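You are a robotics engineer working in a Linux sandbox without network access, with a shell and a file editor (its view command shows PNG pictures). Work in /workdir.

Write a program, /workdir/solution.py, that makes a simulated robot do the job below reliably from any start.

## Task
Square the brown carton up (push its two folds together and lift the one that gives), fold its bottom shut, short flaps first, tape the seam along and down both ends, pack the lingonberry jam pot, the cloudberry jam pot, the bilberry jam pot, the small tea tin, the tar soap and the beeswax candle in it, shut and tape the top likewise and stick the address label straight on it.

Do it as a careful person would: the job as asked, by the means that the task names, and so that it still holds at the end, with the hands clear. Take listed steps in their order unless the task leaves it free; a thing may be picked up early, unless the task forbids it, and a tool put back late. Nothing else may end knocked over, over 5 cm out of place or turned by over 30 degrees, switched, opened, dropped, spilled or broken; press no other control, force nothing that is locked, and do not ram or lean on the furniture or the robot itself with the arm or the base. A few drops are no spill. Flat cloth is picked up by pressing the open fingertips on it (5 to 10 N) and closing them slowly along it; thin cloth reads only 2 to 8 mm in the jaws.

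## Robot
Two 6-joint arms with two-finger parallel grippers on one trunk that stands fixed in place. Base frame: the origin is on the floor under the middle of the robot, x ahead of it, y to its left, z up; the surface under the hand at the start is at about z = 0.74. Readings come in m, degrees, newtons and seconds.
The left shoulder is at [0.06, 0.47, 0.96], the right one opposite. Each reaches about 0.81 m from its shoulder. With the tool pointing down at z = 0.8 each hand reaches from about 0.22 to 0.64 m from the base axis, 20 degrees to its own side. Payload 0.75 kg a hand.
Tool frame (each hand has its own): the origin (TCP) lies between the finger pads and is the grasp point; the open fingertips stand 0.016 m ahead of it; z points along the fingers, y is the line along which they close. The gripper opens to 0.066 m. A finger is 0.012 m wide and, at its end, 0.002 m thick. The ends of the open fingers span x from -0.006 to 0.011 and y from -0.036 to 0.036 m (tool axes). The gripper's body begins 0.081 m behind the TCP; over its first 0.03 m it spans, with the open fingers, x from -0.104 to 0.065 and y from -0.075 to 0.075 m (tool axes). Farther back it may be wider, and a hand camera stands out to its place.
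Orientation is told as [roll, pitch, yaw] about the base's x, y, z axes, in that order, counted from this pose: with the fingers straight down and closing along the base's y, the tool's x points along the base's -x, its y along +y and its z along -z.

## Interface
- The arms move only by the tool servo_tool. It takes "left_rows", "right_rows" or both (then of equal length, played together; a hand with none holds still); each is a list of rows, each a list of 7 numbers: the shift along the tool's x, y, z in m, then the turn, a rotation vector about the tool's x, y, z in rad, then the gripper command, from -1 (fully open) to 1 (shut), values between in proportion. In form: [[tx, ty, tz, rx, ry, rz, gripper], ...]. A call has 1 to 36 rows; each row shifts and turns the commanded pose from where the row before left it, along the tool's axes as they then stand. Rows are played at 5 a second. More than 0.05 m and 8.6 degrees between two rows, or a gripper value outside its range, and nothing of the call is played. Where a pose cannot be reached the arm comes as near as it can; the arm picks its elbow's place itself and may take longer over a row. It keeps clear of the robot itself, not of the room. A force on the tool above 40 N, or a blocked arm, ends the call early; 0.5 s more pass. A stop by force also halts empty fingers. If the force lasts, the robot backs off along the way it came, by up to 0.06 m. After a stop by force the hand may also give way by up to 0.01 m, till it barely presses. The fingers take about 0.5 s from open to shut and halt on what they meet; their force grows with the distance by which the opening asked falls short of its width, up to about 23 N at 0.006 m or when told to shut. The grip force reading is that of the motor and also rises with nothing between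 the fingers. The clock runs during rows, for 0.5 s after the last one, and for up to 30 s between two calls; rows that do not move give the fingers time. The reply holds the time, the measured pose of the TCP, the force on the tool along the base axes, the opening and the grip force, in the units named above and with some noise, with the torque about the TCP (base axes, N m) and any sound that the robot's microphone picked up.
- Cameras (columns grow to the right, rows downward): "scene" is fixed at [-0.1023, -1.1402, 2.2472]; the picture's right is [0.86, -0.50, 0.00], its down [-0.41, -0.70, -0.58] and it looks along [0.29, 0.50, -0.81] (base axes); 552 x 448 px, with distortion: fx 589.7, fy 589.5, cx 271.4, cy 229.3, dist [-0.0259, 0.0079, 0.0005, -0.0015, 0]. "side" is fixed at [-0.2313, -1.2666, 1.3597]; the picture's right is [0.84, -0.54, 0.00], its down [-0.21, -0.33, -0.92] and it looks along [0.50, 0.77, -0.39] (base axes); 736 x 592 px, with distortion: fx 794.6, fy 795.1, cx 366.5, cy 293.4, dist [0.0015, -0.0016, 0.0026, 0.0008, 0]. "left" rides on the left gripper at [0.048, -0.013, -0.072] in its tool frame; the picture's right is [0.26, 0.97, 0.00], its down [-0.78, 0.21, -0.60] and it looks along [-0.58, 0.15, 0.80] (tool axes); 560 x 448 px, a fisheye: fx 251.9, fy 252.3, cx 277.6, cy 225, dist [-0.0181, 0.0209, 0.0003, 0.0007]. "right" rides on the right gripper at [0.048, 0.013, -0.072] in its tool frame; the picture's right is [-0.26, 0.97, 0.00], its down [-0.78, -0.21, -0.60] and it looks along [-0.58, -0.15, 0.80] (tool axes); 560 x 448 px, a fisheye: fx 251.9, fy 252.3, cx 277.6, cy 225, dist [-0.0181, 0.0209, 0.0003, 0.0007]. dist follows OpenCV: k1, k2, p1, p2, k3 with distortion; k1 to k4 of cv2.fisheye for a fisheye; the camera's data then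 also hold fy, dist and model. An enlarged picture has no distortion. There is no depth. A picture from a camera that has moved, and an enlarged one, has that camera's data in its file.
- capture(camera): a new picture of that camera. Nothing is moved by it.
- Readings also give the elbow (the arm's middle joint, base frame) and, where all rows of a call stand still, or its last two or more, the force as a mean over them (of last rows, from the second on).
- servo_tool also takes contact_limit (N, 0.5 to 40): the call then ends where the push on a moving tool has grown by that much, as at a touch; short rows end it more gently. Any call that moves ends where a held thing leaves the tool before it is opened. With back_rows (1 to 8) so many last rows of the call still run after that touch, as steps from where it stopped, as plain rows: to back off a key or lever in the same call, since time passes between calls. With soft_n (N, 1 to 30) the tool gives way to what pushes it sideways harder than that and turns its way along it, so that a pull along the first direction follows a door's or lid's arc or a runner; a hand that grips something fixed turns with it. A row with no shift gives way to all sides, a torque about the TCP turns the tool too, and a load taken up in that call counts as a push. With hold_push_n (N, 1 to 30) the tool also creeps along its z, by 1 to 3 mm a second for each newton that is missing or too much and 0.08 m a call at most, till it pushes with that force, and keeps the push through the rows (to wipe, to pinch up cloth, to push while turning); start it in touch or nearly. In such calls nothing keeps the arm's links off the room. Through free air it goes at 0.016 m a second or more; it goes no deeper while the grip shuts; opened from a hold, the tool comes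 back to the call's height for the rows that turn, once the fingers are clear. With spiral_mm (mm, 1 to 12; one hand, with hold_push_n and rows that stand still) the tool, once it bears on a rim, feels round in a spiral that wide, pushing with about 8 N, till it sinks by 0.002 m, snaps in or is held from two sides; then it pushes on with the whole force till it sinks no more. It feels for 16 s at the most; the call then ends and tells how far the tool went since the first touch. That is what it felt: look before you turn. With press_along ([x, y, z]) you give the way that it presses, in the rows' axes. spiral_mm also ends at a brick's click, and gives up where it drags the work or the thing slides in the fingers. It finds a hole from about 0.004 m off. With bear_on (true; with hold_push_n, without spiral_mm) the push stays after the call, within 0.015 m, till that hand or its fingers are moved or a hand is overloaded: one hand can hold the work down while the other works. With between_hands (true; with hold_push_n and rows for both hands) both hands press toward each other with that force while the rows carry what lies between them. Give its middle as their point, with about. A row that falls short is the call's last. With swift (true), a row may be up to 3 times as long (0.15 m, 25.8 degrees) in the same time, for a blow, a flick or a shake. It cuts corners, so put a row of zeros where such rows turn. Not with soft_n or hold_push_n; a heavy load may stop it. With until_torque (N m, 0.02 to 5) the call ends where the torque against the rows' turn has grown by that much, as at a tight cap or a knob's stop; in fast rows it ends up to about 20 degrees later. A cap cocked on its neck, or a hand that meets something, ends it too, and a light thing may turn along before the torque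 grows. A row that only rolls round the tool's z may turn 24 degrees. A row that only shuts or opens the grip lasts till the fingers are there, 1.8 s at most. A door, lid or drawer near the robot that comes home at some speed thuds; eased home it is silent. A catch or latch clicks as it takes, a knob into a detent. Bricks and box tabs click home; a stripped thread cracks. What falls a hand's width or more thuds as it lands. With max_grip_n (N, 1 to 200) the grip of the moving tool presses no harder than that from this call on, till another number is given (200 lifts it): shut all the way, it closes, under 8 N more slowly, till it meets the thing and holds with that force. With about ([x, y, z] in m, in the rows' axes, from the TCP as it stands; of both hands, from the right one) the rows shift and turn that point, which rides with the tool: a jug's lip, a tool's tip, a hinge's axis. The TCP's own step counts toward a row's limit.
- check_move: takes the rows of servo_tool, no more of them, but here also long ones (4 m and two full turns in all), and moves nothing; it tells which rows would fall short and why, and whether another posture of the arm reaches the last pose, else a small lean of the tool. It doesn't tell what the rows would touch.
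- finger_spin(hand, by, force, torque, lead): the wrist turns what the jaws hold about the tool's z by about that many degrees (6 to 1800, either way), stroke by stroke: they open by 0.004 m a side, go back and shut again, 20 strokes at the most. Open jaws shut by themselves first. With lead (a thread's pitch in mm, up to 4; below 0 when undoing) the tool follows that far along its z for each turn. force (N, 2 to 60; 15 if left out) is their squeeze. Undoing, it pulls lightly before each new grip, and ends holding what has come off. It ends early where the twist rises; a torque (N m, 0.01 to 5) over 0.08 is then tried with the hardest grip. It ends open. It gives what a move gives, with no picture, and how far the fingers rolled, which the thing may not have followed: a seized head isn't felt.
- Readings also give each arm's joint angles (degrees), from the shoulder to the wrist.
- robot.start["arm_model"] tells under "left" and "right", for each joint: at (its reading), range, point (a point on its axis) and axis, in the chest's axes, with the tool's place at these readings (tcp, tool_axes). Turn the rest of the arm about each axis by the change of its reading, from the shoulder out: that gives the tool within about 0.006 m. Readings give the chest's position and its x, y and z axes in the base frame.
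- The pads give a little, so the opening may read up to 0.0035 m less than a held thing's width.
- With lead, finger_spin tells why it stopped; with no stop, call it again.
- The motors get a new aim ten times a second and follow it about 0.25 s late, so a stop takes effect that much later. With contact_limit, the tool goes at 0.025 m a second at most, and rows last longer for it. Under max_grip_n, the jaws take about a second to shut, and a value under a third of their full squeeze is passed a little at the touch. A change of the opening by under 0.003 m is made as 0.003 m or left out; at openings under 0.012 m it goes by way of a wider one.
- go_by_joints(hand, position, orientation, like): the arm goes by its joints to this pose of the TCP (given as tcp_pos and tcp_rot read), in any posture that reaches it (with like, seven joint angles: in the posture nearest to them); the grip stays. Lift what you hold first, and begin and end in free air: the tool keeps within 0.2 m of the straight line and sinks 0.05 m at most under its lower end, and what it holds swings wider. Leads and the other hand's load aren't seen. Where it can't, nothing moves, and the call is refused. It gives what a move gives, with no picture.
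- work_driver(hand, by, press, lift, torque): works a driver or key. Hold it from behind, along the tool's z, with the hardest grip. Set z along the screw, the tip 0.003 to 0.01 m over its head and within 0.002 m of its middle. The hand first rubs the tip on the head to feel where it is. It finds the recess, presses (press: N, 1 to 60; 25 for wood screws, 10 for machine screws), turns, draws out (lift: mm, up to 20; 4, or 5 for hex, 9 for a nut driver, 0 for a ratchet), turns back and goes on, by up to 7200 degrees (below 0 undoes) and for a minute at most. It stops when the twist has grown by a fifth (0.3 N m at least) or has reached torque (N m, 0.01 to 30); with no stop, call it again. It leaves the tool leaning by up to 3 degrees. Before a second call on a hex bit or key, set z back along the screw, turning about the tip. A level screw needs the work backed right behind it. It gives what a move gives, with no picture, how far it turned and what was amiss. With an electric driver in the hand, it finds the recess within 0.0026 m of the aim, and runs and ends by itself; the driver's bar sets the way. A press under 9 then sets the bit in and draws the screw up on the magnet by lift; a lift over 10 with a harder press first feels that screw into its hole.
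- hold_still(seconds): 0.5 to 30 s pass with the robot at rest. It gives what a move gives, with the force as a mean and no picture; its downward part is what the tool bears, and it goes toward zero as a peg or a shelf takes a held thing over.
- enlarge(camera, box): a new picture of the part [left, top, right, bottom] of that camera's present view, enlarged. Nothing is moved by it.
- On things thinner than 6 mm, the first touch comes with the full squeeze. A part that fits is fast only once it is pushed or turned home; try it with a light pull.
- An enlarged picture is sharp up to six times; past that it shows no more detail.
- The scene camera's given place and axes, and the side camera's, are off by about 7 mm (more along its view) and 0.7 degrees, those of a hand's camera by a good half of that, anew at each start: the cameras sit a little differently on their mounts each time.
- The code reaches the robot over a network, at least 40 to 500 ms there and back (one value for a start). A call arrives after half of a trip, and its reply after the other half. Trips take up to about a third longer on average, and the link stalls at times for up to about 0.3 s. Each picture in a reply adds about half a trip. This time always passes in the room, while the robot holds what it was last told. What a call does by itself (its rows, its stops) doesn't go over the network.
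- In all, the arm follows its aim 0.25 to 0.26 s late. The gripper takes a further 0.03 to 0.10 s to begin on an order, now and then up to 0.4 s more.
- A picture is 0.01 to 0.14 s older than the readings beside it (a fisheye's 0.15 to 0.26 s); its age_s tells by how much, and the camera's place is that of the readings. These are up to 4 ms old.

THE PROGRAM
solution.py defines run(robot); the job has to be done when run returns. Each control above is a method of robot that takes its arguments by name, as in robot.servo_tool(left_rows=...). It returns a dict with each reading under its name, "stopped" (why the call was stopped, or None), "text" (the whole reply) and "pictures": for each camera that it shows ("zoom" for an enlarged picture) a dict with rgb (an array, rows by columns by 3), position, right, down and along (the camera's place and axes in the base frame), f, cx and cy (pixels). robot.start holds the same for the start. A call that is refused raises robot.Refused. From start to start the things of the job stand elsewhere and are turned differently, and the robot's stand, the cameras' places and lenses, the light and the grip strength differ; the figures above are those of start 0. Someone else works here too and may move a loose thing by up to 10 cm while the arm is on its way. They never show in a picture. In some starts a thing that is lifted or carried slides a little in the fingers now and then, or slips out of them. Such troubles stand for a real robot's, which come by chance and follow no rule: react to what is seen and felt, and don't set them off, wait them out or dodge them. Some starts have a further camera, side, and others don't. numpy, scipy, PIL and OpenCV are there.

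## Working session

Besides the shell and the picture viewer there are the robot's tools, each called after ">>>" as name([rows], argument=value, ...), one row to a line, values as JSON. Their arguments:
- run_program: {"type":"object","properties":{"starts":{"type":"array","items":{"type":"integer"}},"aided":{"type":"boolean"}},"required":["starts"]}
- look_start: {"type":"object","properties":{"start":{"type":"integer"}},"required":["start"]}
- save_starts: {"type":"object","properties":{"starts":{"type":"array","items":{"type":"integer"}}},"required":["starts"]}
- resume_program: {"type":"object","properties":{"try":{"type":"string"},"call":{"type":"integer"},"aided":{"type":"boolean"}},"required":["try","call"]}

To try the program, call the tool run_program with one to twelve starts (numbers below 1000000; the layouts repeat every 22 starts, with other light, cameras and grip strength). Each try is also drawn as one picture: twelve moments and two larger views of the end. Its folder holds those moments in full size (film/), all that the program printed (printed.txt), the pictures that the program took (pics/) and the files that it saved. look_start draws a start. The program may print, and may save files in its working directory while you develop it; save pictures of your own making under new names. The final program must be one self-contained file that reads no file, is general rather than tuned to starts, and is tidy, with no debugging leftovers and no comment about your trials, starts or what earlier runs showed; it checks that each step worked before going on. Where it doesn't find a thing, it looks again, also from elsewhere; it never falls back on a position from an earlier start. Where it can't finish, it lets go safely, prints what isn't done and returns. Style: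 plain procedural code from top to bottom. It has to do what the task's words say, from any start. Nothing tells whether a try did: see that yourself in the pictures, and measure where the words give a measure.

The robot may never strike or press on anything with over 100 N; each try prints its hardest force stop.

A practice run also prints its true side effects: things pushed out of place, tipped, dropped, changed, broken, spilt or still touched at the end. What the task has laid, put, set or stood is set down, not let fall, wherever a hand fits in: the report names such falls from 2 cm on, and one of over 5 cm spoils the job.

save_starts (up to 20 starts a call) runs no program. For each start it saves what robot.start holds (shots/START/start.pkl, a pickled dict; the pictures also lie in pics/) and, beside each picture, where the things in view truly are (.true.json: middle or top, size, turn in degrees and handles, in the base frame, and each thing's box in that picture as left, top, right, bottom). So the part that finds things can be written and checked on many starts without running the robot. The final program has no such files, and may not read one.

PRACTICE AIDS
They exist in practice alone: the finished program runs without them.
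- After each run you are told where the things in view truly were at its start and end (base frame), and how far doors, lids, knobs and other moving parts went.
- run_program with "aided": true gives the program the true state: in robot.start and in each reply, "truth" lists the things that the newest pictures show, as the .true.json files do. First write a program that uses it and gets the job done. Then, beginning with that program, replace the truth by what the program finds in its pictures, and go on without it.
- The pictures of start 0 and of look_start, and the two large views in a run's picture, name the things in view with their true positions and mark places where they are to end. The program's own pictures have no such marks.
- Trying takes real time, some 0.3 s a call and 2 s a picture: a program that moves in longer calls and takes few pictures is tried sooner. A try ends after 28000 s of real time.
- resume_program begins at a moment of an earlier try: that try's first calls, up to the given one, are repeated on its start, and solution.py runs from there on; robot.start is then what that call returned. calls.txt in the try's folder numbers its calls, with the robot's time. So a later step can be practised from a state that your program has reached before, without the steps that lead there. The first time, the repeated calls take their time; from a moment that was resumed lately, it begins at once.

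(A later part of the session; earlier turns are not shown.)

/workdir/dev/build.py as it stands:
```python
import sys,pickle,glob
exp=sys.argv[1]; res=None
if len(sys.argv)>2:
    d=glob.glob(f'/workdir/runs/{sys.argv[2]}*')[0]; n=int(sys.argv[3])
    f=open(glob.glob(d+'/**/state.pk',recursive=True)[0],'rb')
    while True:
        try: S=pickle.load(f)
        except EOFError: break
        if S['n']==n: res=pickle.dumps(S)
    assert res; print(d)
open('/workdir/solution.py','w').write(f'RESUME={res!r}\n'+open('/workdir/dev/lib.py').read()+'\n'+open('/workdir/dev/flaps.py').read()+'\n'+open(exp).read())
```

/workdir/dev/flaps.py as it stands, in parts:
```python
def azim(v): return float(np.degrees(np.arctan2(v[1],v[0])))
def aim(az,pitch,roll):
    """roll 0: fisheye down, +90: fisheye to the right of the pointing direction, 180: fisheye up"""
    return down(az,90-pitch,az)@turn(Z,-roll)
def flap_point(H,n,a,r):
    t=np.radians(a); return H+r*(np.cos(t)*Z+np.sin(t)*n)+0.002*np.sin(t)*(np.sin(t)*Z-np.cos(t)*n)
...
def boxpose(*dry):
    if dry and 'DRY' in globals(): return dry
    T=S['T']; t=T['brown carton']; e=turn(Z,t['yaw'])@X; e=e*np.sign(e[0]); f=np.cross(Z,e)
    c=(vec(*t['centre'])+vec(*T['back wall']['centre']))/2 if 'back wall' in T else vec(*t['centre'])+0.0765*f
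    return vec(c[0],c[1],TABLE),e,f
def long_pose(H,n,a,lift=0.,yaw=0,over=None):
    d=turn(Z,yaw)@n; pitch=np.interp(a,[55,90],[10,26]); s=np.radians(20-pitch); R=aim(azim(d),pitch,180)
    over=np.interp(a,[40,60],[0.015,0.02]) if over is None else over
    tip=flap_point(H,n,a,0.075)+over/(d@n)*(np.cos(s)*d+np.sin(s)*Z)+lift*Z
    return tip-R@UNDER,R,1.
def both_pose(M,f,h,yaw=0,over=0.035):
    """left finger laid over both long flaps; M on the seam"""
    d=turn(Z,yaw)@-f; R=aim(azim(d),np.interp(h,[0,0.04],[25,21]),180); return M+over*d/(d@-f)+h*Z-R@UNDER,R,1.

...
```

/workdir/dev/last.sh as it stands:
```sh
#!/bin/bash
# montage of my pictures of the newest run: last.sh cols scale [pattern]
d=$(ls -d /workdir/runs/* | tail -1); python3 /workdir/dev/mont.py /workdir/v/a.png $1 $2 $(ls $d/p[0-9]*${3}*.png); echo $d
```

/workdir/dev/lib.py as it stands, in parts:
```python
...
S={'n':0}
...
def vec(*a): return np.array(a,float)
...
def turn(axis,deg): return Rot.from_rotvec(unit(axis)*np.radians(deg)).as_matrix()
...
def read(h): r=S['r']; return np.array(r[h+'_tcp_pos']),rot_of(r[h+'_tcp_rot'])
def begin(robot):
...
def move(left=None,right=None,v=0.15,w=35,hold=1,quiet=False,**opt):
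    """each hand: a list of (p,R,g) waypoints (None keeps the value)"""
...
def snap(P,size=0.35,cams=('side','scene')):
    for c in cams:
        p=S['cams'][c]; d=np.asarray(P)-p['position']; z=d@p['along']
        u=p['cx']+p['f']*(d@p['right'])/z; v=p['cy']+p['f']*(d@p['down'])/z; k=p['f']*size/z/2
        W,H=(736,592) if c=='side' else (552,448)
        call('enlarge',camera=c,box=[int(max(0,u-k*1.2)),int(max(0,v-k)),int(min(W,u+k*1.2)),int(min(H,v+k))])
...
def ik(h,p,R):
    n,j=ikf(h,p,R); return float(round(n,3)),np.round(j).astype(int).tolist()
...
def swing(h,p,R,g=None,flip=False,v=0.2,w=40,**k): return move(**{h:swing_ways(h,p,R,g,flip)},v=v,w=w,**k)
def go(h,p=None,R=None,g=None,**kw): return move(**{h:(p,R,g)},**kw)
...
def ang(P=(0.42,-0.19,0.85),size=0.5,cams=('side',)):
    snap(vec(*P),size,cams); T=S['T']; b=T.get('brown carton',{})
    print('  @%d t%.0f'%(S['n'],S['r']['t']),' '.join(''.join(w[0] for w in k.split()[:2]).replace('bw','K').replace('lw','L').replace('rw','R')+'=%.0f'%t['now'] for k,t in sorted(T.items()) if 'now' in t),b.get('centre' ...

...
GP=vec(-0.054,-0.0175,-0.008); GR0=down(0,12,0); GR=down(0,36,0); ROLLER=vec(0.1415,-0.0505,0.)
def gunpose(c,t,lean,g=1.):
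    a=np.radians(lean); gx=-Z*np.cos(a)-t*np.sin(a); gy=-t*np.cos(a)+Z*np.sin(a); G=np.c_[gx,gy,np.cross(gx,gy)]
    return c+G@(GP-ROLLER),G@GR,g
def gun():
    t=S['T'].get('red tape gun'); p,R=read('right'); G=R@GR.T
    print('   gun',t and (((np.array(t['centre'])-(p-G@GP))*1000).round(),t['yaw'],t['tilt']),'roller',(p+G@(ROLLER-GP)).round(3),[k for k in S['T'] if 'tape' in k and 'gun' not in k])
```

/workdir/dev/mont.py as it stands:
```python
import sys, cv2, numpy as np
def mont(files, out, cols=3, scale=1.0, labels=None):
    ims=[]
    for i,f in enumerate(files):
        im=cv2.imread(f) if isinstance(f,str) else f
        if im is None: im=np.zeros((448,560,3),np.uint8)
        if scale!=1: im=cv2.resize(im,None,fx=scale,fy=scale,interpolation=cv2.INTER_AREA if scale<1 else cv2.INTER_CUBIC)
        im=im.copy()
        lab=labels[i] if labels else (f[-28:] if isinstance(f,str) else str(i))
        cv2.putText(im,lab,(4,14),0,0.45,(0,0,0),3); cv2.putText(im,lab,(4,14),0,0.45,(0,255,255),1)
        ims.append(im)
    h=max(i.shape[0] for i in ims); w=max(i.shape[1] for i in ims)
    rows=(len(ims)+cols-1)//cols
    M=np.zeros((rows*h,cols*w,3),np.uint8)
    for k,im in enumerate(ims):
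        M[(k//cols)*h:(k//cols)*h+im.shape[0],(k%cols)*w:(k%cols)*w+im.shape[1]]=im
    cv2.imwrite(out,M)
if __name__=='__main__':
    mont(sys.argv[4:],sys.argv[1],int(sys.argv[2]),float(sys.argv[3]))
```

>>> resume_program(try="042_start11", call=116, aided=true)

```text
start 11: the program ran to its end; ended at 233 s after 18 calls; force stops 1, the hardest at 40 N; side effects: parcel back bottom is still touched; parcel front bottom is still touched; parcel does not stay where it was left; picture: runs/043_start11/film.png
truly, at the start (base frame, m): brown carton middle [0.463, -0.125, 0.742], turned -96.0 degrees; lingonberry jam pot middle [0.582, 0.04, 0.771], turned -177.0 degrees; brown carton inside top [0.422, -0.121, 0.818], turned -96.0 degrees; cloudberry jam pot middle [0.36, 0.078, 0.771], turned 178.0 degrees; bilberry jam pot middle [0.352, 0.171, 0.771], turned 70.0 degrees; small tea tin middle [0.45, 0.185, 0.774], turned -1.0 degrees; tar soap middle [0.494, 0.282, 0.753], turned -86.0 degrees; beeswax candle middle [0.452, 0.042, 0.769], turned -46.0 degrees; address label middle [0.625, 0.159, 0.815], turned -93.0 degrees; brown carton left bottom flap middle [0.384, -0.087, 0.748], turned to 0.0 degrees (shut 90.0, open 0.0); brown carton front bottom flap middle [0.378, -0.117, 0.742], turned to 0.0 degrees (shut 90.0, open 0.0); brown carton left wall middle [0.466, -0.095, 0.748], turned to 2.0 degrees (shut 90.0, open 0.0); brown carton back bottom flap middle [0.363, -0.266, 0.751], turned to 0.0 degrees (shut 90.0, open 0.0); brown carton right bottom flap middle [0.364, -0.296, 0.744], turned to -0.0 degrees (shut 90.0, open 0.0); brown carton back wall middle [0.449, -0.274, 0.751], turned to 178.0 degrees (shut 90.0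, open 0.0); brown carton right wall middle [0.446, -0.304, 0.744], turned to 2.0 degrees (shut 90.0, open 0.0)
truly, at the end (base frame, m): brown carton middle [0.371, 0.003, 0.864], turned 175.0 degrees; lingonberry jam pot middle [0.592, 0.039, 0.771], turned 179.0 degrees; brown carton inside top [0.365, -0.073, 0.906], turned 175.0 degrees; cloudberry jam pot middle [0.418, 0.371, 0.771], turned 176.0 degrees; bilberry jam pot middle [0.352, 0.171, 0.771], turned 70.0 degrees; small tea tin middle [0.45, 0.185, 0.774], turned -1.0 degrees; tar soap middle [0.494, 0.282, 0.753], turned -86.0 degrees; beeswax candle middle [0.331, 0.297, 0.769], turned -47.0 degrees; address label middle [0.625, 0.159, 0.815], turned -93.0 degrees; brown carton right bottom flap middle [0.296, -0.068, 0.91], turned to 86.8 degrees (shut 90.0, open 0.0); brown carton back bottom flap middle [0.361, -0.123, 0.939], turned to 45.8 degrees (shut 90.0, open 0.0); brown carton front bottom flap middle [0.369, -0.025, 0.938], turned to 47.6 degrees (shut 90.0, open 0.0); brown carton right wall middle [0.258, -0.065, 0.864], turned to 90.0 degrees (shut 90.0, open 0.0); brown carton back wall middle [0.359, -0.15, 0.864], turned to 90.0 degrees (shut 90.0, open 0.0); brown carton left bottom flap middle [0.433, -0.079, 0.91], turned to 86.7 degrees (shut 90.0, open 0.0); brown carton right top flap middle [0.258, -0.064, 0.781], turned to -0.1 degrees (shut 90.0, open 0.0)
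truly, parts that move: brown carton left bottom flap turns from 90 (shut) to 0 (open) degrees: 0 at the start, 0 to 101.6 on the way, 86.7 at the end; brown carton front bottom flap turns from 90 (shut) to 0 (open) degrees: 0 at the start, 0 to 90.3 on the way, 47.6 at the end; brown carton left wall turns from 90 (shut) to 0 (open) degrees: 2 at the start, 2 to 89.8 on the way, 89.6 at the end; brown carton back bottom flap turns from 90 (shut) to 0 (open) degrees: 0 at the start, -4.6 to 87.1 on the way, 45.8 at the end; brown carton right bottom flap turns from 90 (shut) to 0 (open) degrees: -0 at the start, -0 to 98.9 on the way, 86.8 at the end; brown carton back wall turns from 90 (shut) to 0 (open) degrees: 178 at the start, 90 to 178 on the way, 90 at the end; brown carton right wall turns from 90 (shut) to 0 (open) degrees: 2 at the start, 2 to 90 on the way, 90 at the end; brown carton right top flap turns from 90 (shut) to 0 (open) degrees: -0.1 at the start, -0.1 to -0.1 on the way, -0.1 at the end
[ 0.379  -0.0685  0.74  ] [ 0.98768834 -0.15643447 -0.        ]
[117] l p [ 0.449 -0.083  0.929] e [11  0  7] [-1.5  0.7  1.6] F [-2  5 11] gap 0.0 j [43 48 63 76 45 85]
  @118 t206 bb=-1 K=92 fb=90 lb=92 lt=0 L=88 rb=90 [0.381, 0.011, 0.864] 176.0 90
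  @121 t210 bb=-1 K=92 fb=46 lb=88 lt=0 L=88 rb=84 [0.374, 0.015, 0.864] 176.0 90
[124] r p [ 0.366 -0.056  0.922] e [ 1 -1  6] [ 0.9 -1.   0. ] F [-4 -4  5] gap 0.0 j [ 38  21 114 102  43  48]
  @125 t223 bb=87 K=90 fb=43 lb=90 L=90 rb=90 R=90 [0.37, 0.015, 0.864] 176.0 90
  @129 t227 bb=42 K=90 fb=43 lb=87 lt=0 L=90 rb=86 [0.369, 0.017, 0.864] 176.0 90
[130] l p [ 0.308 -0.08   0.987] e [ 2 -2 -4] [ 0.3 -0.4  0.4] F [ 0 -1  3] gap 0.0 j [ 58  23  98 107  25  62]
  !! ['stopped in row 12 (left hand): the force on the tool passed its limit at 40 N (the readings are from after the stop); the commanded pose is now the measured one']
[131] l p [ 0.313 -0.089  0.979] e [0 0 0] [0. 0. 0.] F [ 2  0 -1] gap 0.0 j [ 58  26  97 117  27  53]
  @133 t233 bb=46 K=90 fb=48 lb=87 rb=87 rt=-0 R=90 [0.371, 0.003, 0.864] 175.0 90
None
```

```bash
cd /workdir && sed -n '/^def run/,$p' runs/031_start11/solution.py | cut -c1-220; sed -n '/^def run/,$p' runs/033_start11/solution.py | cut -c1-220; cat dev/t5.py; python3 dev/mont.py v/a.png 2 0.9 $(ls runs/043_start11/p1*.png | tail -5 | head -4)
```

```text
def run(robot):
    begin(robot)
    c=vec(0.505,-0.51,0.769); G=turn(Z,-11); p=c+G@GP; R=G@GR
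    go('right',p+0.08*Z,R,v=0.2); go('right',p+0.04*Z); e=p+0.04*Z-read('right')[0]; go('right',p+e,v=0.08)
    go('right',g=1.,hold=5); snap(c,0.4,['side']); gun()
    go('right',p+0.1*Z,v=0.05); snap(c+0.08*Z,0.4,['side']); gun()
    q=vec(0.52,-0.31,0.753+0.012); t=-X
    go('right',p+0.2*Z)
    swing('right',*gunpose(q+0.06*Z,t,20),w=30); snap(q+0.15*Z,0.5); gun()
    L=vec(0.42,-0.12,0.753+0.016); RL=down(-60,40,-60)
    go('left',L+0.06*Z,RL,1.); go('left',L-0.012*Z,v=0.05)
    go('right',*gunpose(q+0.015*Z,t,20),v=0.04); gun()
    go('right',*gunpose(q-0.008*Z,t,20),v=0.02); snap(q+0.05*Z,0.25,['side']); gun()
    for k in (1,2,3):
        go('right',*gunpose(q-0.008*Z+0.04*k*t,t,20),v=0.04); snap(q+0.03*Z+0.06*t,0.3,['side']); gun()
    call('capture',camera='right')
    q=q+0.12*t
    go('right',*gunpose(q+0.05*Z,t,20),v=0.04); snap(q+0.05*Z,0.3); gun()
    for l in (0,-20,-40):
        move(right=[gunpose(q+0.05*Z,t,l+10),gunpose(q+0.05*Z,t,l)],v=0.06); snap(q+0.05*Z,0.3,['side']); gun()
    go('right',*gunpose(q+0.08*Z+0.04*t,t,-40),v=0.04); snap(q+0.05*Z,0.3); gun()
def run(robot):
    begin(robot)
    t=turn(Z,-6)@-X; c=vec(0.466,-0.095,0.750+0.012)
    go('left',vec(0.33,0.1,1.0))
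    swing('right',*gunpose(c+0.09*Z-0.1*Y,t,20),w=30)
    for lean in (20,33,-15):
        q=c-0.005*t
        go('right',*gunpose(q+0.05*Z,t,lean),v=0.1)
        go('right',*gunpose(q-0.014*Z,t,lean),v=0.03,hold=5); gun()
        go('right',*gunpose(q-0.014*Z+0.06*t,t,lean),v=0.03); snap(q+0.03*Z+0.03*t,0.25,['side']); gun()
        go('right',*gunpose(q+0.05*Z+0.06*t,t,lean),v=0.04); snap(q+0.03*Z+0.03*t,0.25); gun()
RESUME=None
exec(open('/workdir/dev/lib.py').read()); exec(open('/workdir/dev/flaps.py').read())
for az in (0,-10,-20):
 for wy in (-0.12,-0.17):
  for wx in (0.34,0.44):
    c=vec(wx,wy,0); e=turn(Z,az)@X; out=[]
    for zt in (0.914,0.84):
        ws=[gunpose(c+a*e+(zt+b)*Z,-e,l) for a,b,l in((0.13,-0.045,-8),(0.12,0.012,-5),(0,0.012,25),(-0.12,0.012,45),(-0.125,-0.045,45),(-0.125,-0.045,25))]
        out.append([ik('right',*w[:2]) for w in ws])
    o=out[0]+out[1]; J=np.array([j for n,j in o]); w=ws[3][0]-0.2*ws[3][1][:,2]
    print(az,wy,wx,'reach',max(n for n,j in o),min(n for n,j in o),'min',J.min(0),'max',J.max(0),'end',out[0][4][1],out[1][4][1],'wrist',w.round(2))
```

View /workdir/v/a.png

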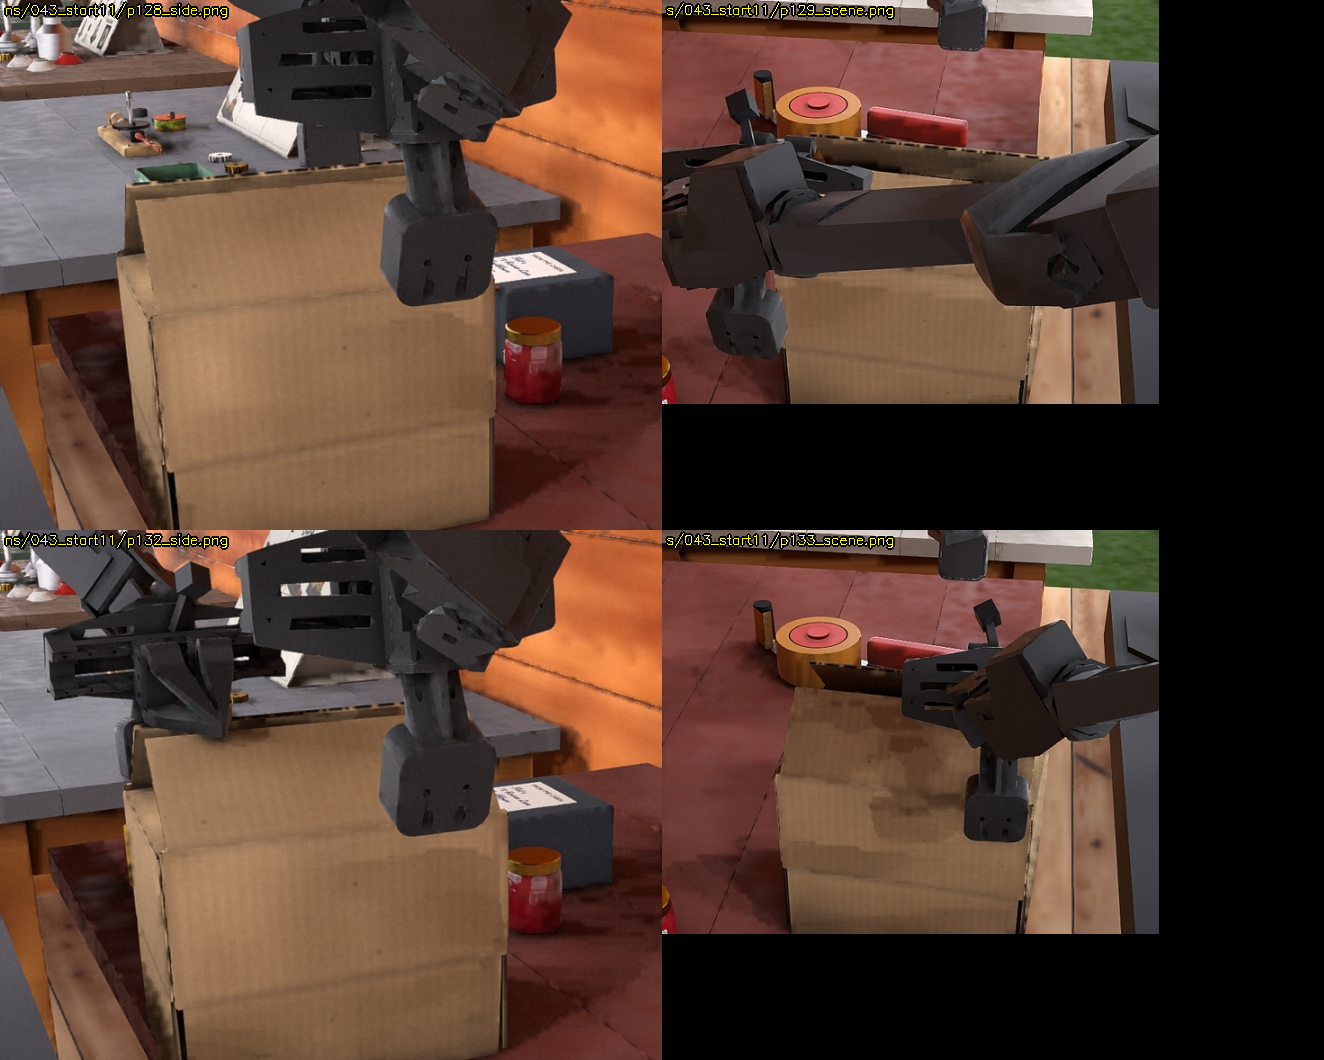

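```bash
cd /workdir
cat >> dev/flaps.py <<'EOF'
def tip_pose(H,n,a,lift=0.,yaw=0,r=0.05):
    R=aim(azim(n)+yaw,35,180); return flap_point(H,n,a,r)+lift*Z-R@UNDER,R,1.
EOF
cat > dev/e.py <<'EOF'
def run(robot):
    begin(robot)
    c,e,f=boxpose(); P=c+0.17*Z; print(c,e)
    Hl=c+0.0765*f+0.172*Z; Hr=c-0.0765*f+0.172*Z
    def left(ws,**k): move(left=[tip_pose(Hl-0.06*e,-f,a,l,yaw=10) for a,l in ws],**k)
    left([(45,0.06),(45,0.012)],quiet=True)
    left([(a,-0.004) for a in (45,60,75,90)]+[(90,-0.012)],v=0.04); ang(P,0.35)
    def right(ws,**k): move(right=[long_pose(Hr+0.06*e,f,a,l,over=0.025) for a,l in ws],**k)
    swing('right',*long_pose(Hr+0.06*e,f,0,0.06,over=0.025),quiet=True)
    right([(0,0.015)],quiet=True)
    right([(a,-0.007) for a in (0,10,20,30,40,50,60,70,80,90)],v=0.04); ang(P,0.35)
    def both(hs,**k): move(left=[both_pose(c+0.172*Z-0.065*e,f,h,10,over=0.02) for h in hs],**k)
    left([(90,0.04)],quiet=True); both([0.04,0.015],quiet=True); both([-0.015],v=0.04); ang(P,0.35)
    go('right',S['right'][0]+0.06*Z,quiet=True); go('right',S['right'][0]-0.15*f+0.03*Z,None,-1.,quiet=True); ang(P,0.35,cams=('side','scene'))
    q=vec(0.505,-0.51,0.769); G=turn(Z,-11); p=q+G@GP; R=G@GR0
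    swing('right',p+0.12*Z,R); go('right',p+0.04*Z,quiet=True); d=p+0.04*Z-read('right')[0]; go('right',p+d,v=0.08)
    go('right',g=1.,hold=5)
    go('right',p+0.1*Z,v=0.05,quiet=True); go('right',p+0.22*Z,G@GR,quiet=True); snap(q+0.2*Z,0.5); gun()
EOF
python3 dev/build.py dev/e.py 043 121 && python3 dev/dry.py; python3 - <<'EOF'
RESUME=None
exec(open('/workdir/dev/lib.py').read()); exec(open('/workdir/dev/flaps.py').read())
for az,wx,wy in ((-4,.365,-.06),(-10,.385,-.08),(-10,.335,-.08),(-10,.435,-.06)):
    c=vec(wx,wy,0); e=turn(Z,az)@X
    for zt in (0.914,0.84):
        ws=[gunpose(c+a*e+(zt+b)*Z,-e,l) for a,b,l in((0.13,-0.045,-8),(0.12,0.012,-5),(0,0.012,10),(-0.12,0.012,45),(-0.125,-0.045,45),(-0.125,-0.045,25))]
        print(az,wx,zt,[ik('right',*w[:2]) for w in ws])
EOF
```

```text
/workdir/runs/043_start11
[ 0.3655 -0.0615  0.74  ] [ 0.99756405 -0.06975647 -0.        ]
   gun None roller [ 0.634 -0.587  0.989] []
dry ok 139
-4 0.365 0.914 [(0.596, [26, 47, 32, 50, 77, 123]), (0.6, [27, 44, 27, 47, 81, 128]), (0.468, [43, 3, 90, 41, 46, 114]), (0.35, [95, -12, 121, -73, 34, -144]), (0.32, [96, -7, 127, -91, 33, -123]), (0.349, [76, -12, 121, -25, 14, 178])]
-4 0.365 0.84 [(0.573, [26, 46, 49, 53, 68, 110]), (0.57, [27, 39, 51, 51, 68, 114]), (0.428, [43, 6, 101, 53, 36, 99]), (0.311, [95, -5, 129, -97, 32, -116]), (0.292, [96, 3, 134, -114, 37, -95]), (0.311, [76, -5, 130, -112, 7, -94])]
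-10 0.385 0.914 [(0.582, [22, 41, 44, 50, 72, 120]), (0.587, [24, 37, 40, 47, 75, 126]), (0.462, [41, 2, 92, 39, 43, 118]), (0.362, [93, -9, 118, -73, 38, -142]), (0.333, [94, -4, 125, -88, 37, -123]), (0.354, [75, -10, 120, -38, 17, -167])]
-10 0.385 0.84 [(0.559, [22, 42, 57, 54, 64, 109]), (0.557, [24, 35, 58, 51, 65, 113]), (0.422, [41, 4, 103, 51, 33, 102]), (0.324, [93, -3, 126, -94, 36, -117]), (0.306, [94, 5, 131, -108, 39, -98]), (0.317, [75, -3, 128, -100, 10, -103])]
-10 0.335 0.914 [(0.539, [24, 29, 65, 52, 65, 114]), (0.548, [26, 24, 62, 48, 67, 120]), (0.434, [47, -5, 100, 35, 39, 124]), (0.367, [102, -8, 117, -73, 46, -139]), (0.34, [103, -3, 123, -84, 45, -123]), (0.347, [85, -12, 121, -53, 24, -148])]
-10 0.335 0.84 [(0.514, [24, 31, 75, 58, 58, 102]), (0.514, [26, 24, 75, 53, 59, 108]), (0.391, [47, -2, 111, 49, 28, 107]), (0.331, [102, -2, 125, -88, 44, -118]), (0.313, [103, 6, 129, -99, 45, -101]), (0.309, [85, -5, 130, -92, 19, -106])]
-10 0.435 0.914 [(0.632, [22, 58, 13, 48, 81, 131]), (0.635, [23, 52, 13, 45, 83, 133]), (0.504, [39, 12, 79, 38, 47, 118]), (0.38, [84, -5, 114, -72, 29, -148]), (0.352, [84, -1, 120, -92, 29, -124]), (0.384, [67, -4, 113, -16, 14, 168])]
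-10 0.435 0.84 [(0.611, [22, 65, 13, 49, 77, 126]), (0.607, [23, 58, 13, 46, 79, 129]), (0.467, [39, 14, 90, 49, 37, 104]), (0.344, [84, 1, 122, -99, 28, -117]), (0.326, [84, 8, 126, -117, 32, -96]), (0.349, [67, 2, 121, -105, 4, -102])]
```

>>> resume_program(try="043_start11", call=121, aided=true)

```text
start 11: the program ran to its end; ended at 250 s after 23 calls; force stops 0; side effects: parcel back bottom is still touched; parcel gun is still touched; parcel front bottom is still touched; picture: runs/044_start11/film.png
truly, at the start (base frame, m): brown carton middle [0.463, -0.125, 0.742], turned -96.0 degrees; lingonberry jam pot middle [0.582, 0.04, 0.771], turned -177.0 degrees; brown carton inside top [0.422, -0.121, 0.818], turned -96.0 degrees; cloudberry jam pot middle [0.36, 0.078, 0.771], turned 178.0 degrees; bilberry jam pot middle [0.352, 0.171, 0.771], turned 70.0 degrees; small tea tin middle [0.45, 0.185, 0.774], turned -1.0 degrees; tar soap middle [0.494, 0.282, 0.753], turned -86.0 degrees; beeswax candle middle [0.452, 0.042, 0.769], turned -46.0 degrees; address label middle [0.625, 0.159, 0.815], turned -93.0 degrees; brown carton left bottom flap middle [0.384, -0.087, 0.748], turned to 0.0 degrees (shut 90.0, open 0.0); brown carton front bottom flap middle [0.378, -0.117, 0.742], turned to 0.0 degrees (shut 90.0, open 0.0); brown carton left wall middle [0.466, -0.095, 0.748], turned to 2.0 degrees (shut 90.0, open 0.0); brown carton back bottom flap middle [0.363, -0.266, 0.751], turned to 0.0 degrees (shut 90.0, open 0.0); brown carton right bottom flap middle [0.364, -0.296, 0.744], turned to -0.0 degrees (shut 90.0, open 0.0); brown carton back wall middle [0.449, -0.274, 0.751], turned to 178.0 degrees (shut 90.0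, open 0.0); brown carton right wall middle [0.446, -0.304, 0.744], turned to 2.0 degrees (shut 90.0, open 0.0)
truly, at the end (base frame, m): brown carton middle [0.374, 0.013, 0.864], turned 176.0 degrees; lingonberry jam pot middle [0.592, 0.039, 0.771], turned 179.0 degrees; cloudberry jam pot middle [0.418, 0.371, 0.771], turned 176.0 degrees; bilberry jam pot middle [0.352, 0.171, 0.771], turned 70.0 degrees; small tea tin middle [0.45, 0.185, 0.774], turned -1.0 degrees; tar soap middle [0.494, 0.282, 0.753], turned -86.0 degrees; beeswax candle middle [0.331, 0.297, 0.769], turned -47.0 degrees; address label middle [0.625, 0.159, 0.815], turned -93.0 degrees; brown carton right bottom flap middle [0.296, -0.06, 0.908], turned to 90.0 degrees (shut 90.0, open 0.0); brown carton back bottom flap middle [0.359, -0.102, 0.912], turned to 90.3 degrees (shut 90.0, open 0.0); brown carton right wall middle [0.258, -0.056, 0.864], turned to 87.4 degrees (shut 90.0, open 0.0); red tape gun middle [0.505, -0.51, 0.972], turned -11.0 degrees; brown carton front bottom flap middle [0.371, -0.025, 0.913], turned to 88.9 degrees (shut 90.0, open 0.0); brown carton back wall middle [0.356, -0.14, 0.864], turned to 92.6 degrees (shut 90.0, open 0.0); brown carton left bottom flap middle [0.434, -0.067, 0.908], turned to 90.0 degrees (shut 90.0, open 0.0); brown carton right top flap middle [0.258, -0.056, 0.782], turned to -0.1 degrees (shut 90.0, open 0.0)
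truly, parts that move: brown carton left bottom flap turns from 90 (shut) to 0 (open) degrees: 0 at the start, 0 to 91.5 on the way, 90 at the end; brown carton front bottom flap turns from 90 (shut) to 0 (open) degrees: 0 at the start, 0 to 90.3 on the way, 88.9 at the end; brown carton left wall turns from 90 (shut) to 0 (open) degrees: 2 at the start, 2 to 87.8 on the way, 87.4 at the end; brown carton back bottom flap turns from 90 (shut) to 0 (open) degrees: 0 at the start, -1.1 to 90.3 on the way, 90.3 at the end; brown carton right bottom flap turns from 90 (shut) to 0 (open) degrees: -0 at the start, -0 to 90 on the way, 90 at the end; brown carton back wall turns from 90 (shut) to 0 (open) degrees: 178 at the start, 92.2 to 178 on the way, 92.6 at the end; brown carton right wall turns from 90 (shut) to 0 (open) degrees: 2 at the start, 2 to 87.5 on the way, 87.4 at the end; brown carton left top flap turns from 90 (shut) to 0 (open) degrees: 0.1 at the start, 0.1 to 0.1 on the way, 0.1 at the end
[ 0.3655 -0.0615  0.74  ] [ 0.99756405 -0.06975647 -0.        ]
[123] l p [ 0.312 -0.026  0.931] e [ 5 -6 16] [-2.  -0.4  0.6] F [-3  4 14] gap 0.0 j [ 55  21 106  91  24  73]
  @124 t215 bb=-1 K=93 fb=90 lb=90 rb=90 rt=-0 R=87 [0.374, 0.015, 0.864] 176.0 90
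[127] r p [ 0.425 -0.055  0.922] e [-1  0  7] [ 0.7 -0.8  0.2] F [-4 -3  5] gap 0.0 j [ 34  28 102  92  46  58]
  @128 t228 bb=87 K=93 fb=90 lb=90 L=87 rb=90 R=87 [0.374, 0.012, 0.864] 176.0 90
[131] l p [ 0.308 -0.072  0.926] e [ 6 -7 19] [-2.5 -0.7  0.7] F [-4  5 16] gap 0.0 j [ 58  28 102 122  28  44]
  @132 t232 bb=90 K=93 fb=89 lb=90 L=87 rb=90 R=87 [0.374, 0.013, 0.864] 176.0 90
  @136 t236 bb=90 K=93 fb=89 lb=90 rb=90 rt=-0 R=87 [0.374, 0.013, 0.864] 176.0 90
[137] r p [ 0.445 -0.513  0.881] e [-3  4  0] [ 1.   0.1 -0.2] F [-6  1  1] gap 0.066 j [ -6   8 117   0  43   5]
[139] r p [ 0.449 -0.514  0.761] e [4 6 2] [ 0.8 -0.5 -0.1] F [2 0 4] gap 0.066 j [ -6  25 121   0  22   5]
[140] r p [ 0.449 -0.515  0.76 ] e [3 5 1] [ 0.8 -0.6 -0.1] F [0 0 5] gap 0.0217 j [ -6  25 121   0  21   5]
   gun (array([ 3.,  1., -2.]), -11.0, 4) roller [ 0.631 -0.587  0.97 ] []
```

```bash
cd /workdir && cp dev/e.py dev/e_close.py; ls v/ | head -40; python3 dev/mont.py v/a.png 3 0.8 runs/044_start11/p14*.png runs/032_start11/$(ls runs/032_start11 | grep side.png | head -1)
```

```text
a.png
b.png
```

View /workdir/v/a.png

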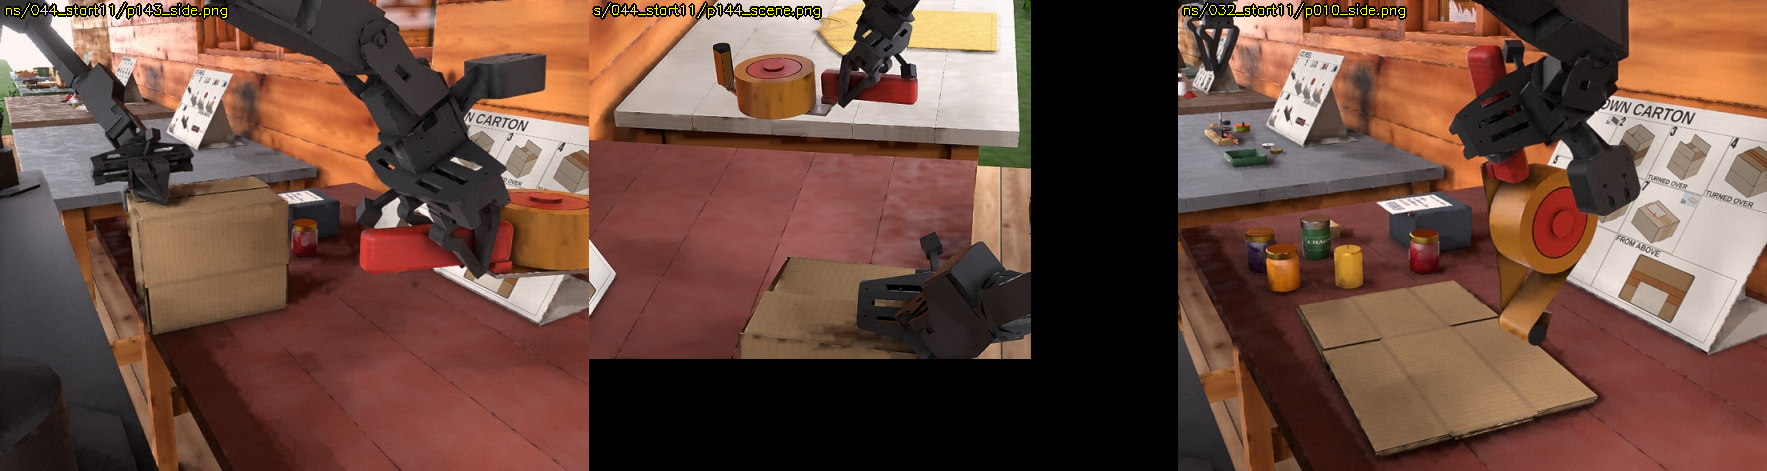

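```bash
cd /workdir && cat > dev/e.py <<'EOF'
def run(robot):
    begin(robot)
    c=vec(0.365,-0.0635,0.914); e=turn(Z,-4)@X; f=np.cross(Z,e)
    def gp(a,b,l): return gunpose(c+a*e+b*Z,-e,l)
    def look(a=0.08,cams=('side',)): snap(c+a*e,0.25,cams); gun()
    go('right',S['right'][0]+0.1*Z,quiet=True)
    swing('right',*gunpose(c+0.15*e-0.16*f+0.01*Z,-e,0),w=30); gun()
    go('right',*gp(0.15,-0.04,0),v=0.1); look(0.11,('side','scene'))
    go('right',*gp(0.121-0.012,-0.04,0),v=0.02,hold=4); look(0.11)
    go('right',*gp(0.121-0.012,0.0,0),v=0.03); look(0.11)
    move(right=[gp(0.109-0.004,0.008,2),gp(0.10,0.010,5),gp(0.09,0.004,8)],v=0.02); look(0.1,('side','scene'))
    go('right',*gp(0.03,0.004,10),v=0.03); look(0.07,('side','scene'))
EOF
python3 dev/build.py dev/e.py 044 144 && V=1 python3 dev/dry.py | grep '^\['
```

```text
/workdir/runs/044_start11
[146] r p [ 0.537 -0.228  1.12 ] e [0 0 0] [ 0. -0.  0.] F [11 -2 -3] gap 0.0217 j [ 10  23  62  53  82 102]
[147] r p [ 0.548 -0.068  1.07 ] e [0 0 0] [-0.  0. -0.] F [11 -2 -3] gap 0.0217 j [ 27  39  45  48  70 114]
[150] r p [ 0.507 -0.065  1.07 ] e [0 0 0] [-0.  0. -0.] F [11 -2 -3] gap 0.0217 j [ 29  29  61  49  63 110]
[152] r p [ 0.507 -0.065  1.11 ] e [0 0 0] [-0.  0. -0.] F [11 -2 -3] gap 0.0217 j [ 29  30  53  47  68 117]
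[154] r p [ 0.461 -0.062  1.116] e [0 0 0] [-0. -0.  0.] F [11 -2 -3] gap 0.0217 j [ 34  18  71  45  57 110]
[157] r p [ 0.394 -0.058  1.116] e [0 0 0] [ 0. -0. -0.] F [11 -2 -3] gap 0.0217 j [ 40   7  87  44  48 110]
```

>>> resume_program(try="044_start11", call=144, aided=true)

```text
start 11: the program ran to its end; ended at 273 s after 15 calls; force stops 0; side effects: parcel back bottom is still touched; parcel gun is still touched; parcel front bottom is still touched; picture: runs/045_start11/film.png
truly, at the start (base frame, m): brown carton middle [0.463, -0.125, 0.742], turned -96.0 degrees; lingonberry jam pot middle [0.582, 0.04, 0.771], turned -177.0 degrees; brown carton inside top [0.422, -0.121, 0.818], turned -96.0 degrees; cloudberry jam pot middle [0.36, 0.078, 0.771], turned 178.0 degrees; bilberry jam pot middle [0.352, 0.171, 0.771], turned 70.0 degrees; small tea tin middle [0.45, 0.185, 0.774], turned -1.0 degrees; tar soap middle [0.494, 0.282, 0.753], turned -86.0 degrees; beeswax candle middle [0.452, 0.042, 0.769], turned -46.0 degrees; address label middle [0.625, 0.159, 0.815], turned -93.0 degrees; brown carton left bottom flap middle [0.384, -0.087, 0.748], turned to 0.0 degrees (shut 90.0, open 0.0); brown carton front bottom flap middle [0.378, -0.117, 0.742], turned to 0.0 degrees (shut 90.0, open 0.0); brown carton left wall middle [0.466, -0.095, 0.748], turned to 2.0 degrees (shut 90.0, open 0.0); brown carton back bottom flap middle [0.363, -0.266, 0.751], turned to 0.0 degrees (shut 90.0, open 0.0); brown carton right bottom flap middle [0.364, -0.296, 0.744], turned to -0.0 degrees (shut 90.0, open 0.0); brown carton back wall middle [0.449, -0.274, 0.751], turned to 178.0 degrees (shut 90.0, open 0.0); brown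 carton right wall middle [0.446, -0.304, 0.744], turned to 2.0 degrees (shut 90.0, open 0.0)
truly, at the end (base frame, m): brown carton middle [0.364, 0.012, 0.871], turned 176.0 degrees; lingonberry jam pot middle [0.592, 0.039, 0.771], turned 179.0 degrees; cloudberry jam pot middle [0.418, 0.371, 0.771], turned 176.0 degrees; bilberry jam pot middle [0.352, 0.171, 0.771], turned 70.0 degrees; small tea tin middle [0.45, 0.185, 0.774], turned -1.0 degrees; tar soap middle [0.494, 0.282, 0.753], turned -86.0 degrees; beeswax candle middle [0.331, 0.297, 0.769], turned -47.0 degrees; address label middle [0.625, 0.159, 0.815], turned -93.0 degrees; brown carton right bottom flap middle [0.284, -0.061, 0.91], turned to 90.0 degrees (shut 90.0, open 0.0); brown carton back bottom flap middle [0.346, -0.103, 0.918], turned to 90.3 degrees (shut 90.0, open 0.0); brown carton right wall middle [0.249, -0.057, 0.863], turned to 87.4 degrees (shut 90.0, open 0.0); red tape gun middle [0.458, -0.089, 1.059], turned -10.0 degrees; brown carton front bottom flap middle [0.358, -0.026, 0.92], turned to 89.0 degrees (shut 90.0, open 0.0); brown carton back wall middle [0.347, -0.141, 0.871], turned to 92.6 degrees (shut 90.0, open 0.0); brown carton left bottom flap middle [0.421, -0.068, 0.92], turned to 90.0 degrees (shut 90.0, open 0.0); brown carton right top flap middle [0.255, -0.057, 0.781], turned to -0.1 degrees (shut 90.0, open 0.0)
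truly, parts that move: brown carton left bottom flap turns from 90 (shut) to 0 (open) degrees: 0 at the start, 0 to 90 on the way, 90 at the end; brown carton front bottom flap turns from 90 (shut) to 0 (open) degrees: 0 at the start, 0 to 90.3 on the way, 89 at the end; brown carton left wall turns from 90 (shut) to 0 (open) degrees: 2 at the start, 2 to 87.8 on the way, 87.4 at the end; brown carton back bottom flap turns from 90 (shut) to 0 (open) degrees: 0 at the start, -1.1 to 90.3 on the way, 90.3 at the end; brown carton right bottom flap turns from 90 (shut) to 0 (open) degrees: -0 at the start, -0 to 90 on the way, 90 at the end; brown carton back wall turns from 90 (shut) to 0 (open) degrees: 178 at the start, 92.2 to 178 on the way, 92.6 at the end; brown carton right wall turns from 90 (shut) to 0 (open) degrees: 2 at the start, 2 to 87.5 on the way, 87.4 at the end; brown carton left top flap turns from 90 (shut) to 0 (open) degrees: 0.1 at the start, 0.1 to 0.1 on the way, 0.1 at the end
[146] r p [ 0.534 -0.231  1.113] e [-3 -3 -7] [-0.7  0.6  0. ] F [-14  -2  -8] gap 0.0217 j [ 10  23  64  52  82 102]
   gun (array([-1., -3., -4.]), -129.0, 87) roller [ 0.499 -0.239  0.918] []
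[147] r p [ 0.544 -0.068  1.063] e [-4  0 -7] [-0.8  0.8  0.5] F [-17  -9  -8] gap 0.0217 j [ 27  39  46  48  70 114]
   gun (array([-1., -4., -4.]), -126.0, 87) roller [ 0.508 -0.077  0.868] []
[150] r p [ 0.518 -0.075  1.045] e [ 10  -9 -24] [-2.  -0.1 -0. ] F [21  9 -2] gap 0.0217 j [ 28  31  62  48  63 108]
   gun (array([-1., -4., -4.]), -93.0, 86) roller [ 0.484 -0.087  0.85 ] []
[152] r p [ 0.516 -0.074  1.088] e [  9  -8 -22] [-1.6 -0.2 -0. ] F [  0  -2 -11] gap 0.0217 j [ 28  31  55  46  68 114]
   gun (array([ 1., -4., -4.]), -87.0, 86) roller [ 0.483 -0.085  0.892] []
[154] r p [ 0.474 -0.072  1.096] e [ 13 -10 -20] [-2.1 -0.6 -0.1] F [18  8 -1] gap 0.022 j [ 32  19  72  44  56 107]
   gun (array([ 4., -4., -4.]), -18.0, 86) roller [ 0.47  -0.087  0.898] []
[157] r p [ 0.418 -0.074  1.107] e [ 24 -16 -10] [-2.2 -4.8  0. ] F [19  7  0] gap 0.0239 j [ 37   8  87  43  47 105]
   gun (array([10., -4., -0.]), -10.0, 84) roller [ 0.435 -0.089  0.91 ] []
```

```bash
cd /workdir && dev/last.sh 3 0.7
```

```text
/workdir/runs/045_start11
```

View /workdir/v/a.png

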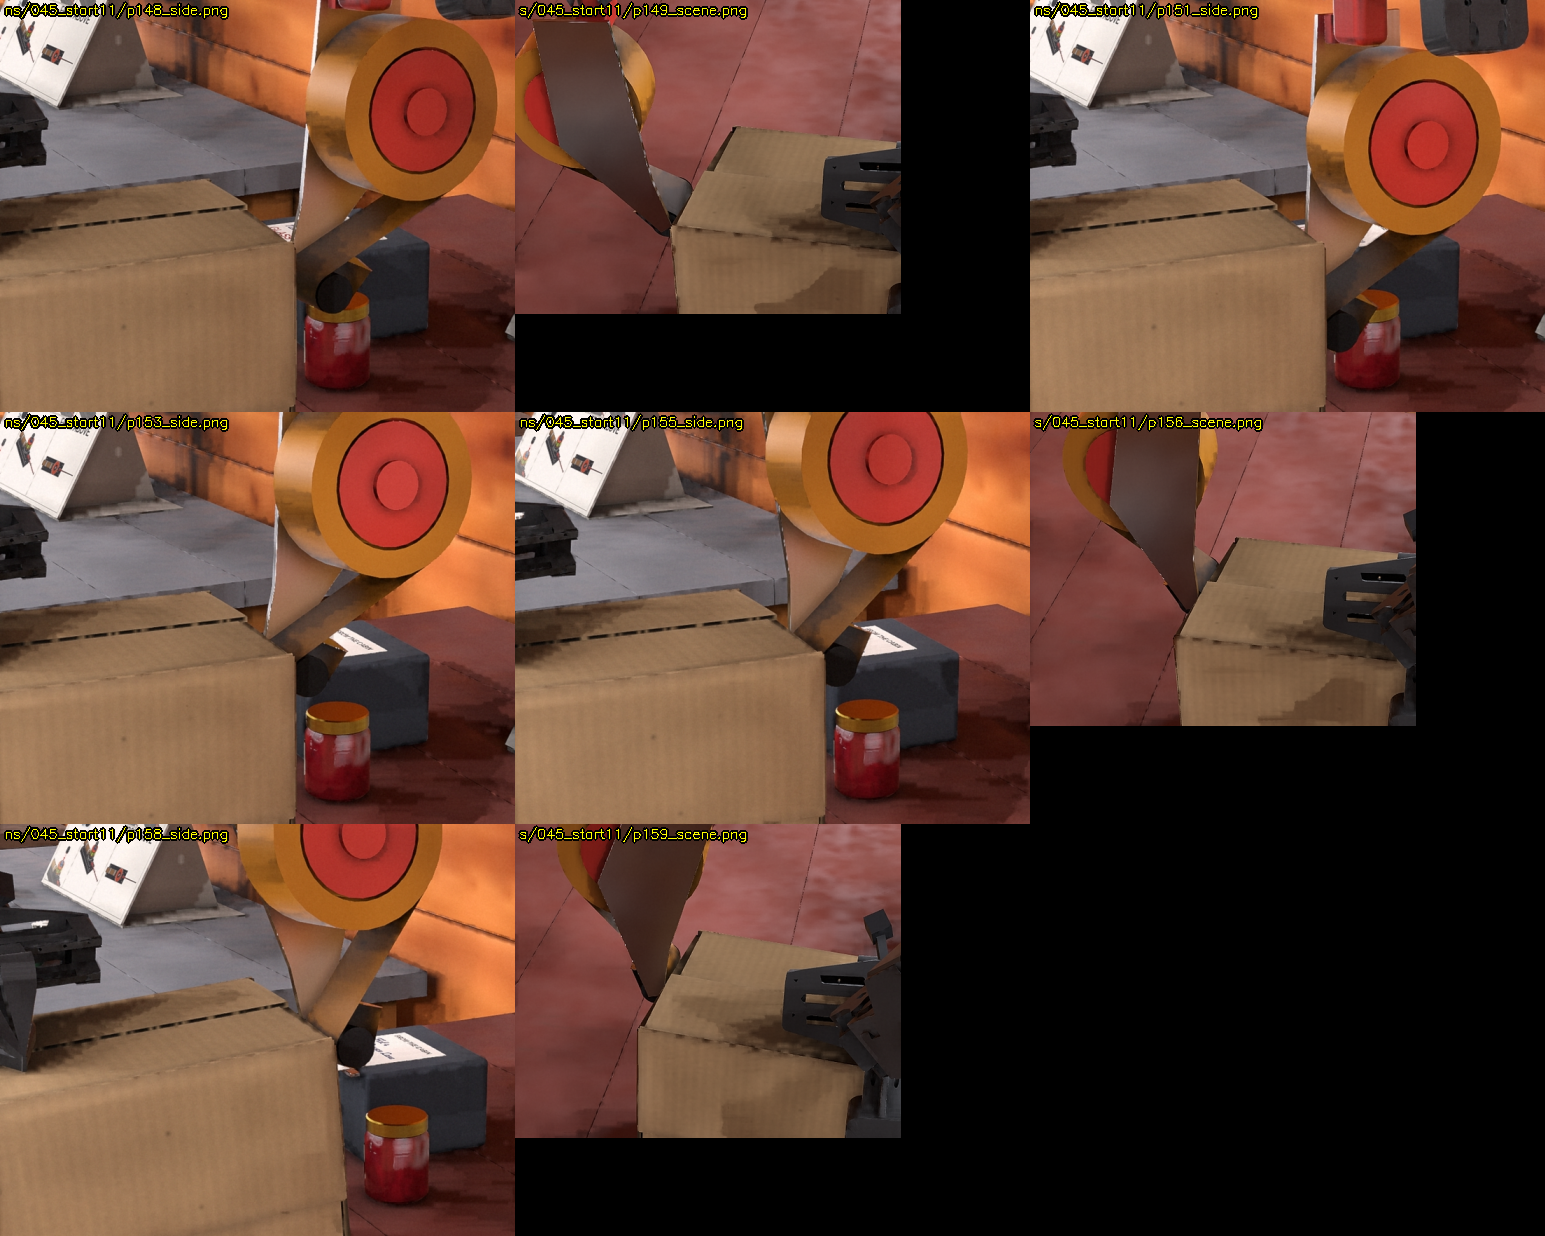

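```bash
cd /workdir && cat >> dev/flaps.py <<'EOF'
def roller():
    p,R=read('right'); return p+R@GR.T@(ROLLER-GP)
class Tape:
    def __init__(s,c,e): s.c,s.e,s.f=c,e,np.cross(Z,e); s.B=np.c_[e,s.f,Z]; s.off=S.get('off',np.zeros(3))
    def to(s,a,b,l,free=(1,1,1),v=0.04,n=1,gain=0.8,y=0.):
        for k in range(n):
            go('right',*gunpose(s.c+s.B@(vec(a,y,b)+s.off),-s.e,l),v=v,w=20,quiet=True)
            at=s.B.T@(roller()-s.c); s.off=s.off-gain*(at-vec(a,y,b))*free; S['off']=s.off
        r=S['r']; print(f"[{S['n']}] want",a,b,l,'at',(at*1000).round(),'off',(s.off*1000).round(),'F',np.round(r['right_force']),'j',np.delete(np.round(r['right_joint angles']).astype(int),2))
        return at
EOF
cat > dev/e.py <<'EOF'
def run(robot):
    begin(robot)
    c=vec(0.365,-0.0635,0.914); e=turn(Z,-4)@X; f=np.cross(Z,e); T=Tape(c,e)
    def look(a=0.08,cams=('side',)): snap(c+a*e,0.25,cams); gun()
    go('right',S['right'][0]+0.1*Z,quiet=True)
    swing('right',*gunpose(c+0.15*e-0.16*f+0.01*Z,-e,3),w=30,quiet=True)
    T.to(0.16,-0.04,3,(0,0,0),v=0.1)
    T.to(0.135,-0.04,3,n=2)
    T.to(0.113,-0.04,3,(0,1,1),v=0.02); look(0.11)
    T.to(0.113,-0.02,3,(0,1,1)); T.to(0.113,0.,3,(0,1,1)); look(0.11)
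    T.to(0.108,0.009,3,(0,1,1)); T.to(0.095,0.012,5,(0,1,0)); look(0.1,('side','scene'))
    T.to(0.07,0.002,8,(0,1,0)); T.to(0.03,0.002,10,(0,1,0)); look(0.07,('side','scene'))
EOF
python3 dev/build.py dev/e.py 044 144 && python3 dev/dry.py | tail -1
```

```text
/workdir/runs/044_start11
dry ok 162
```

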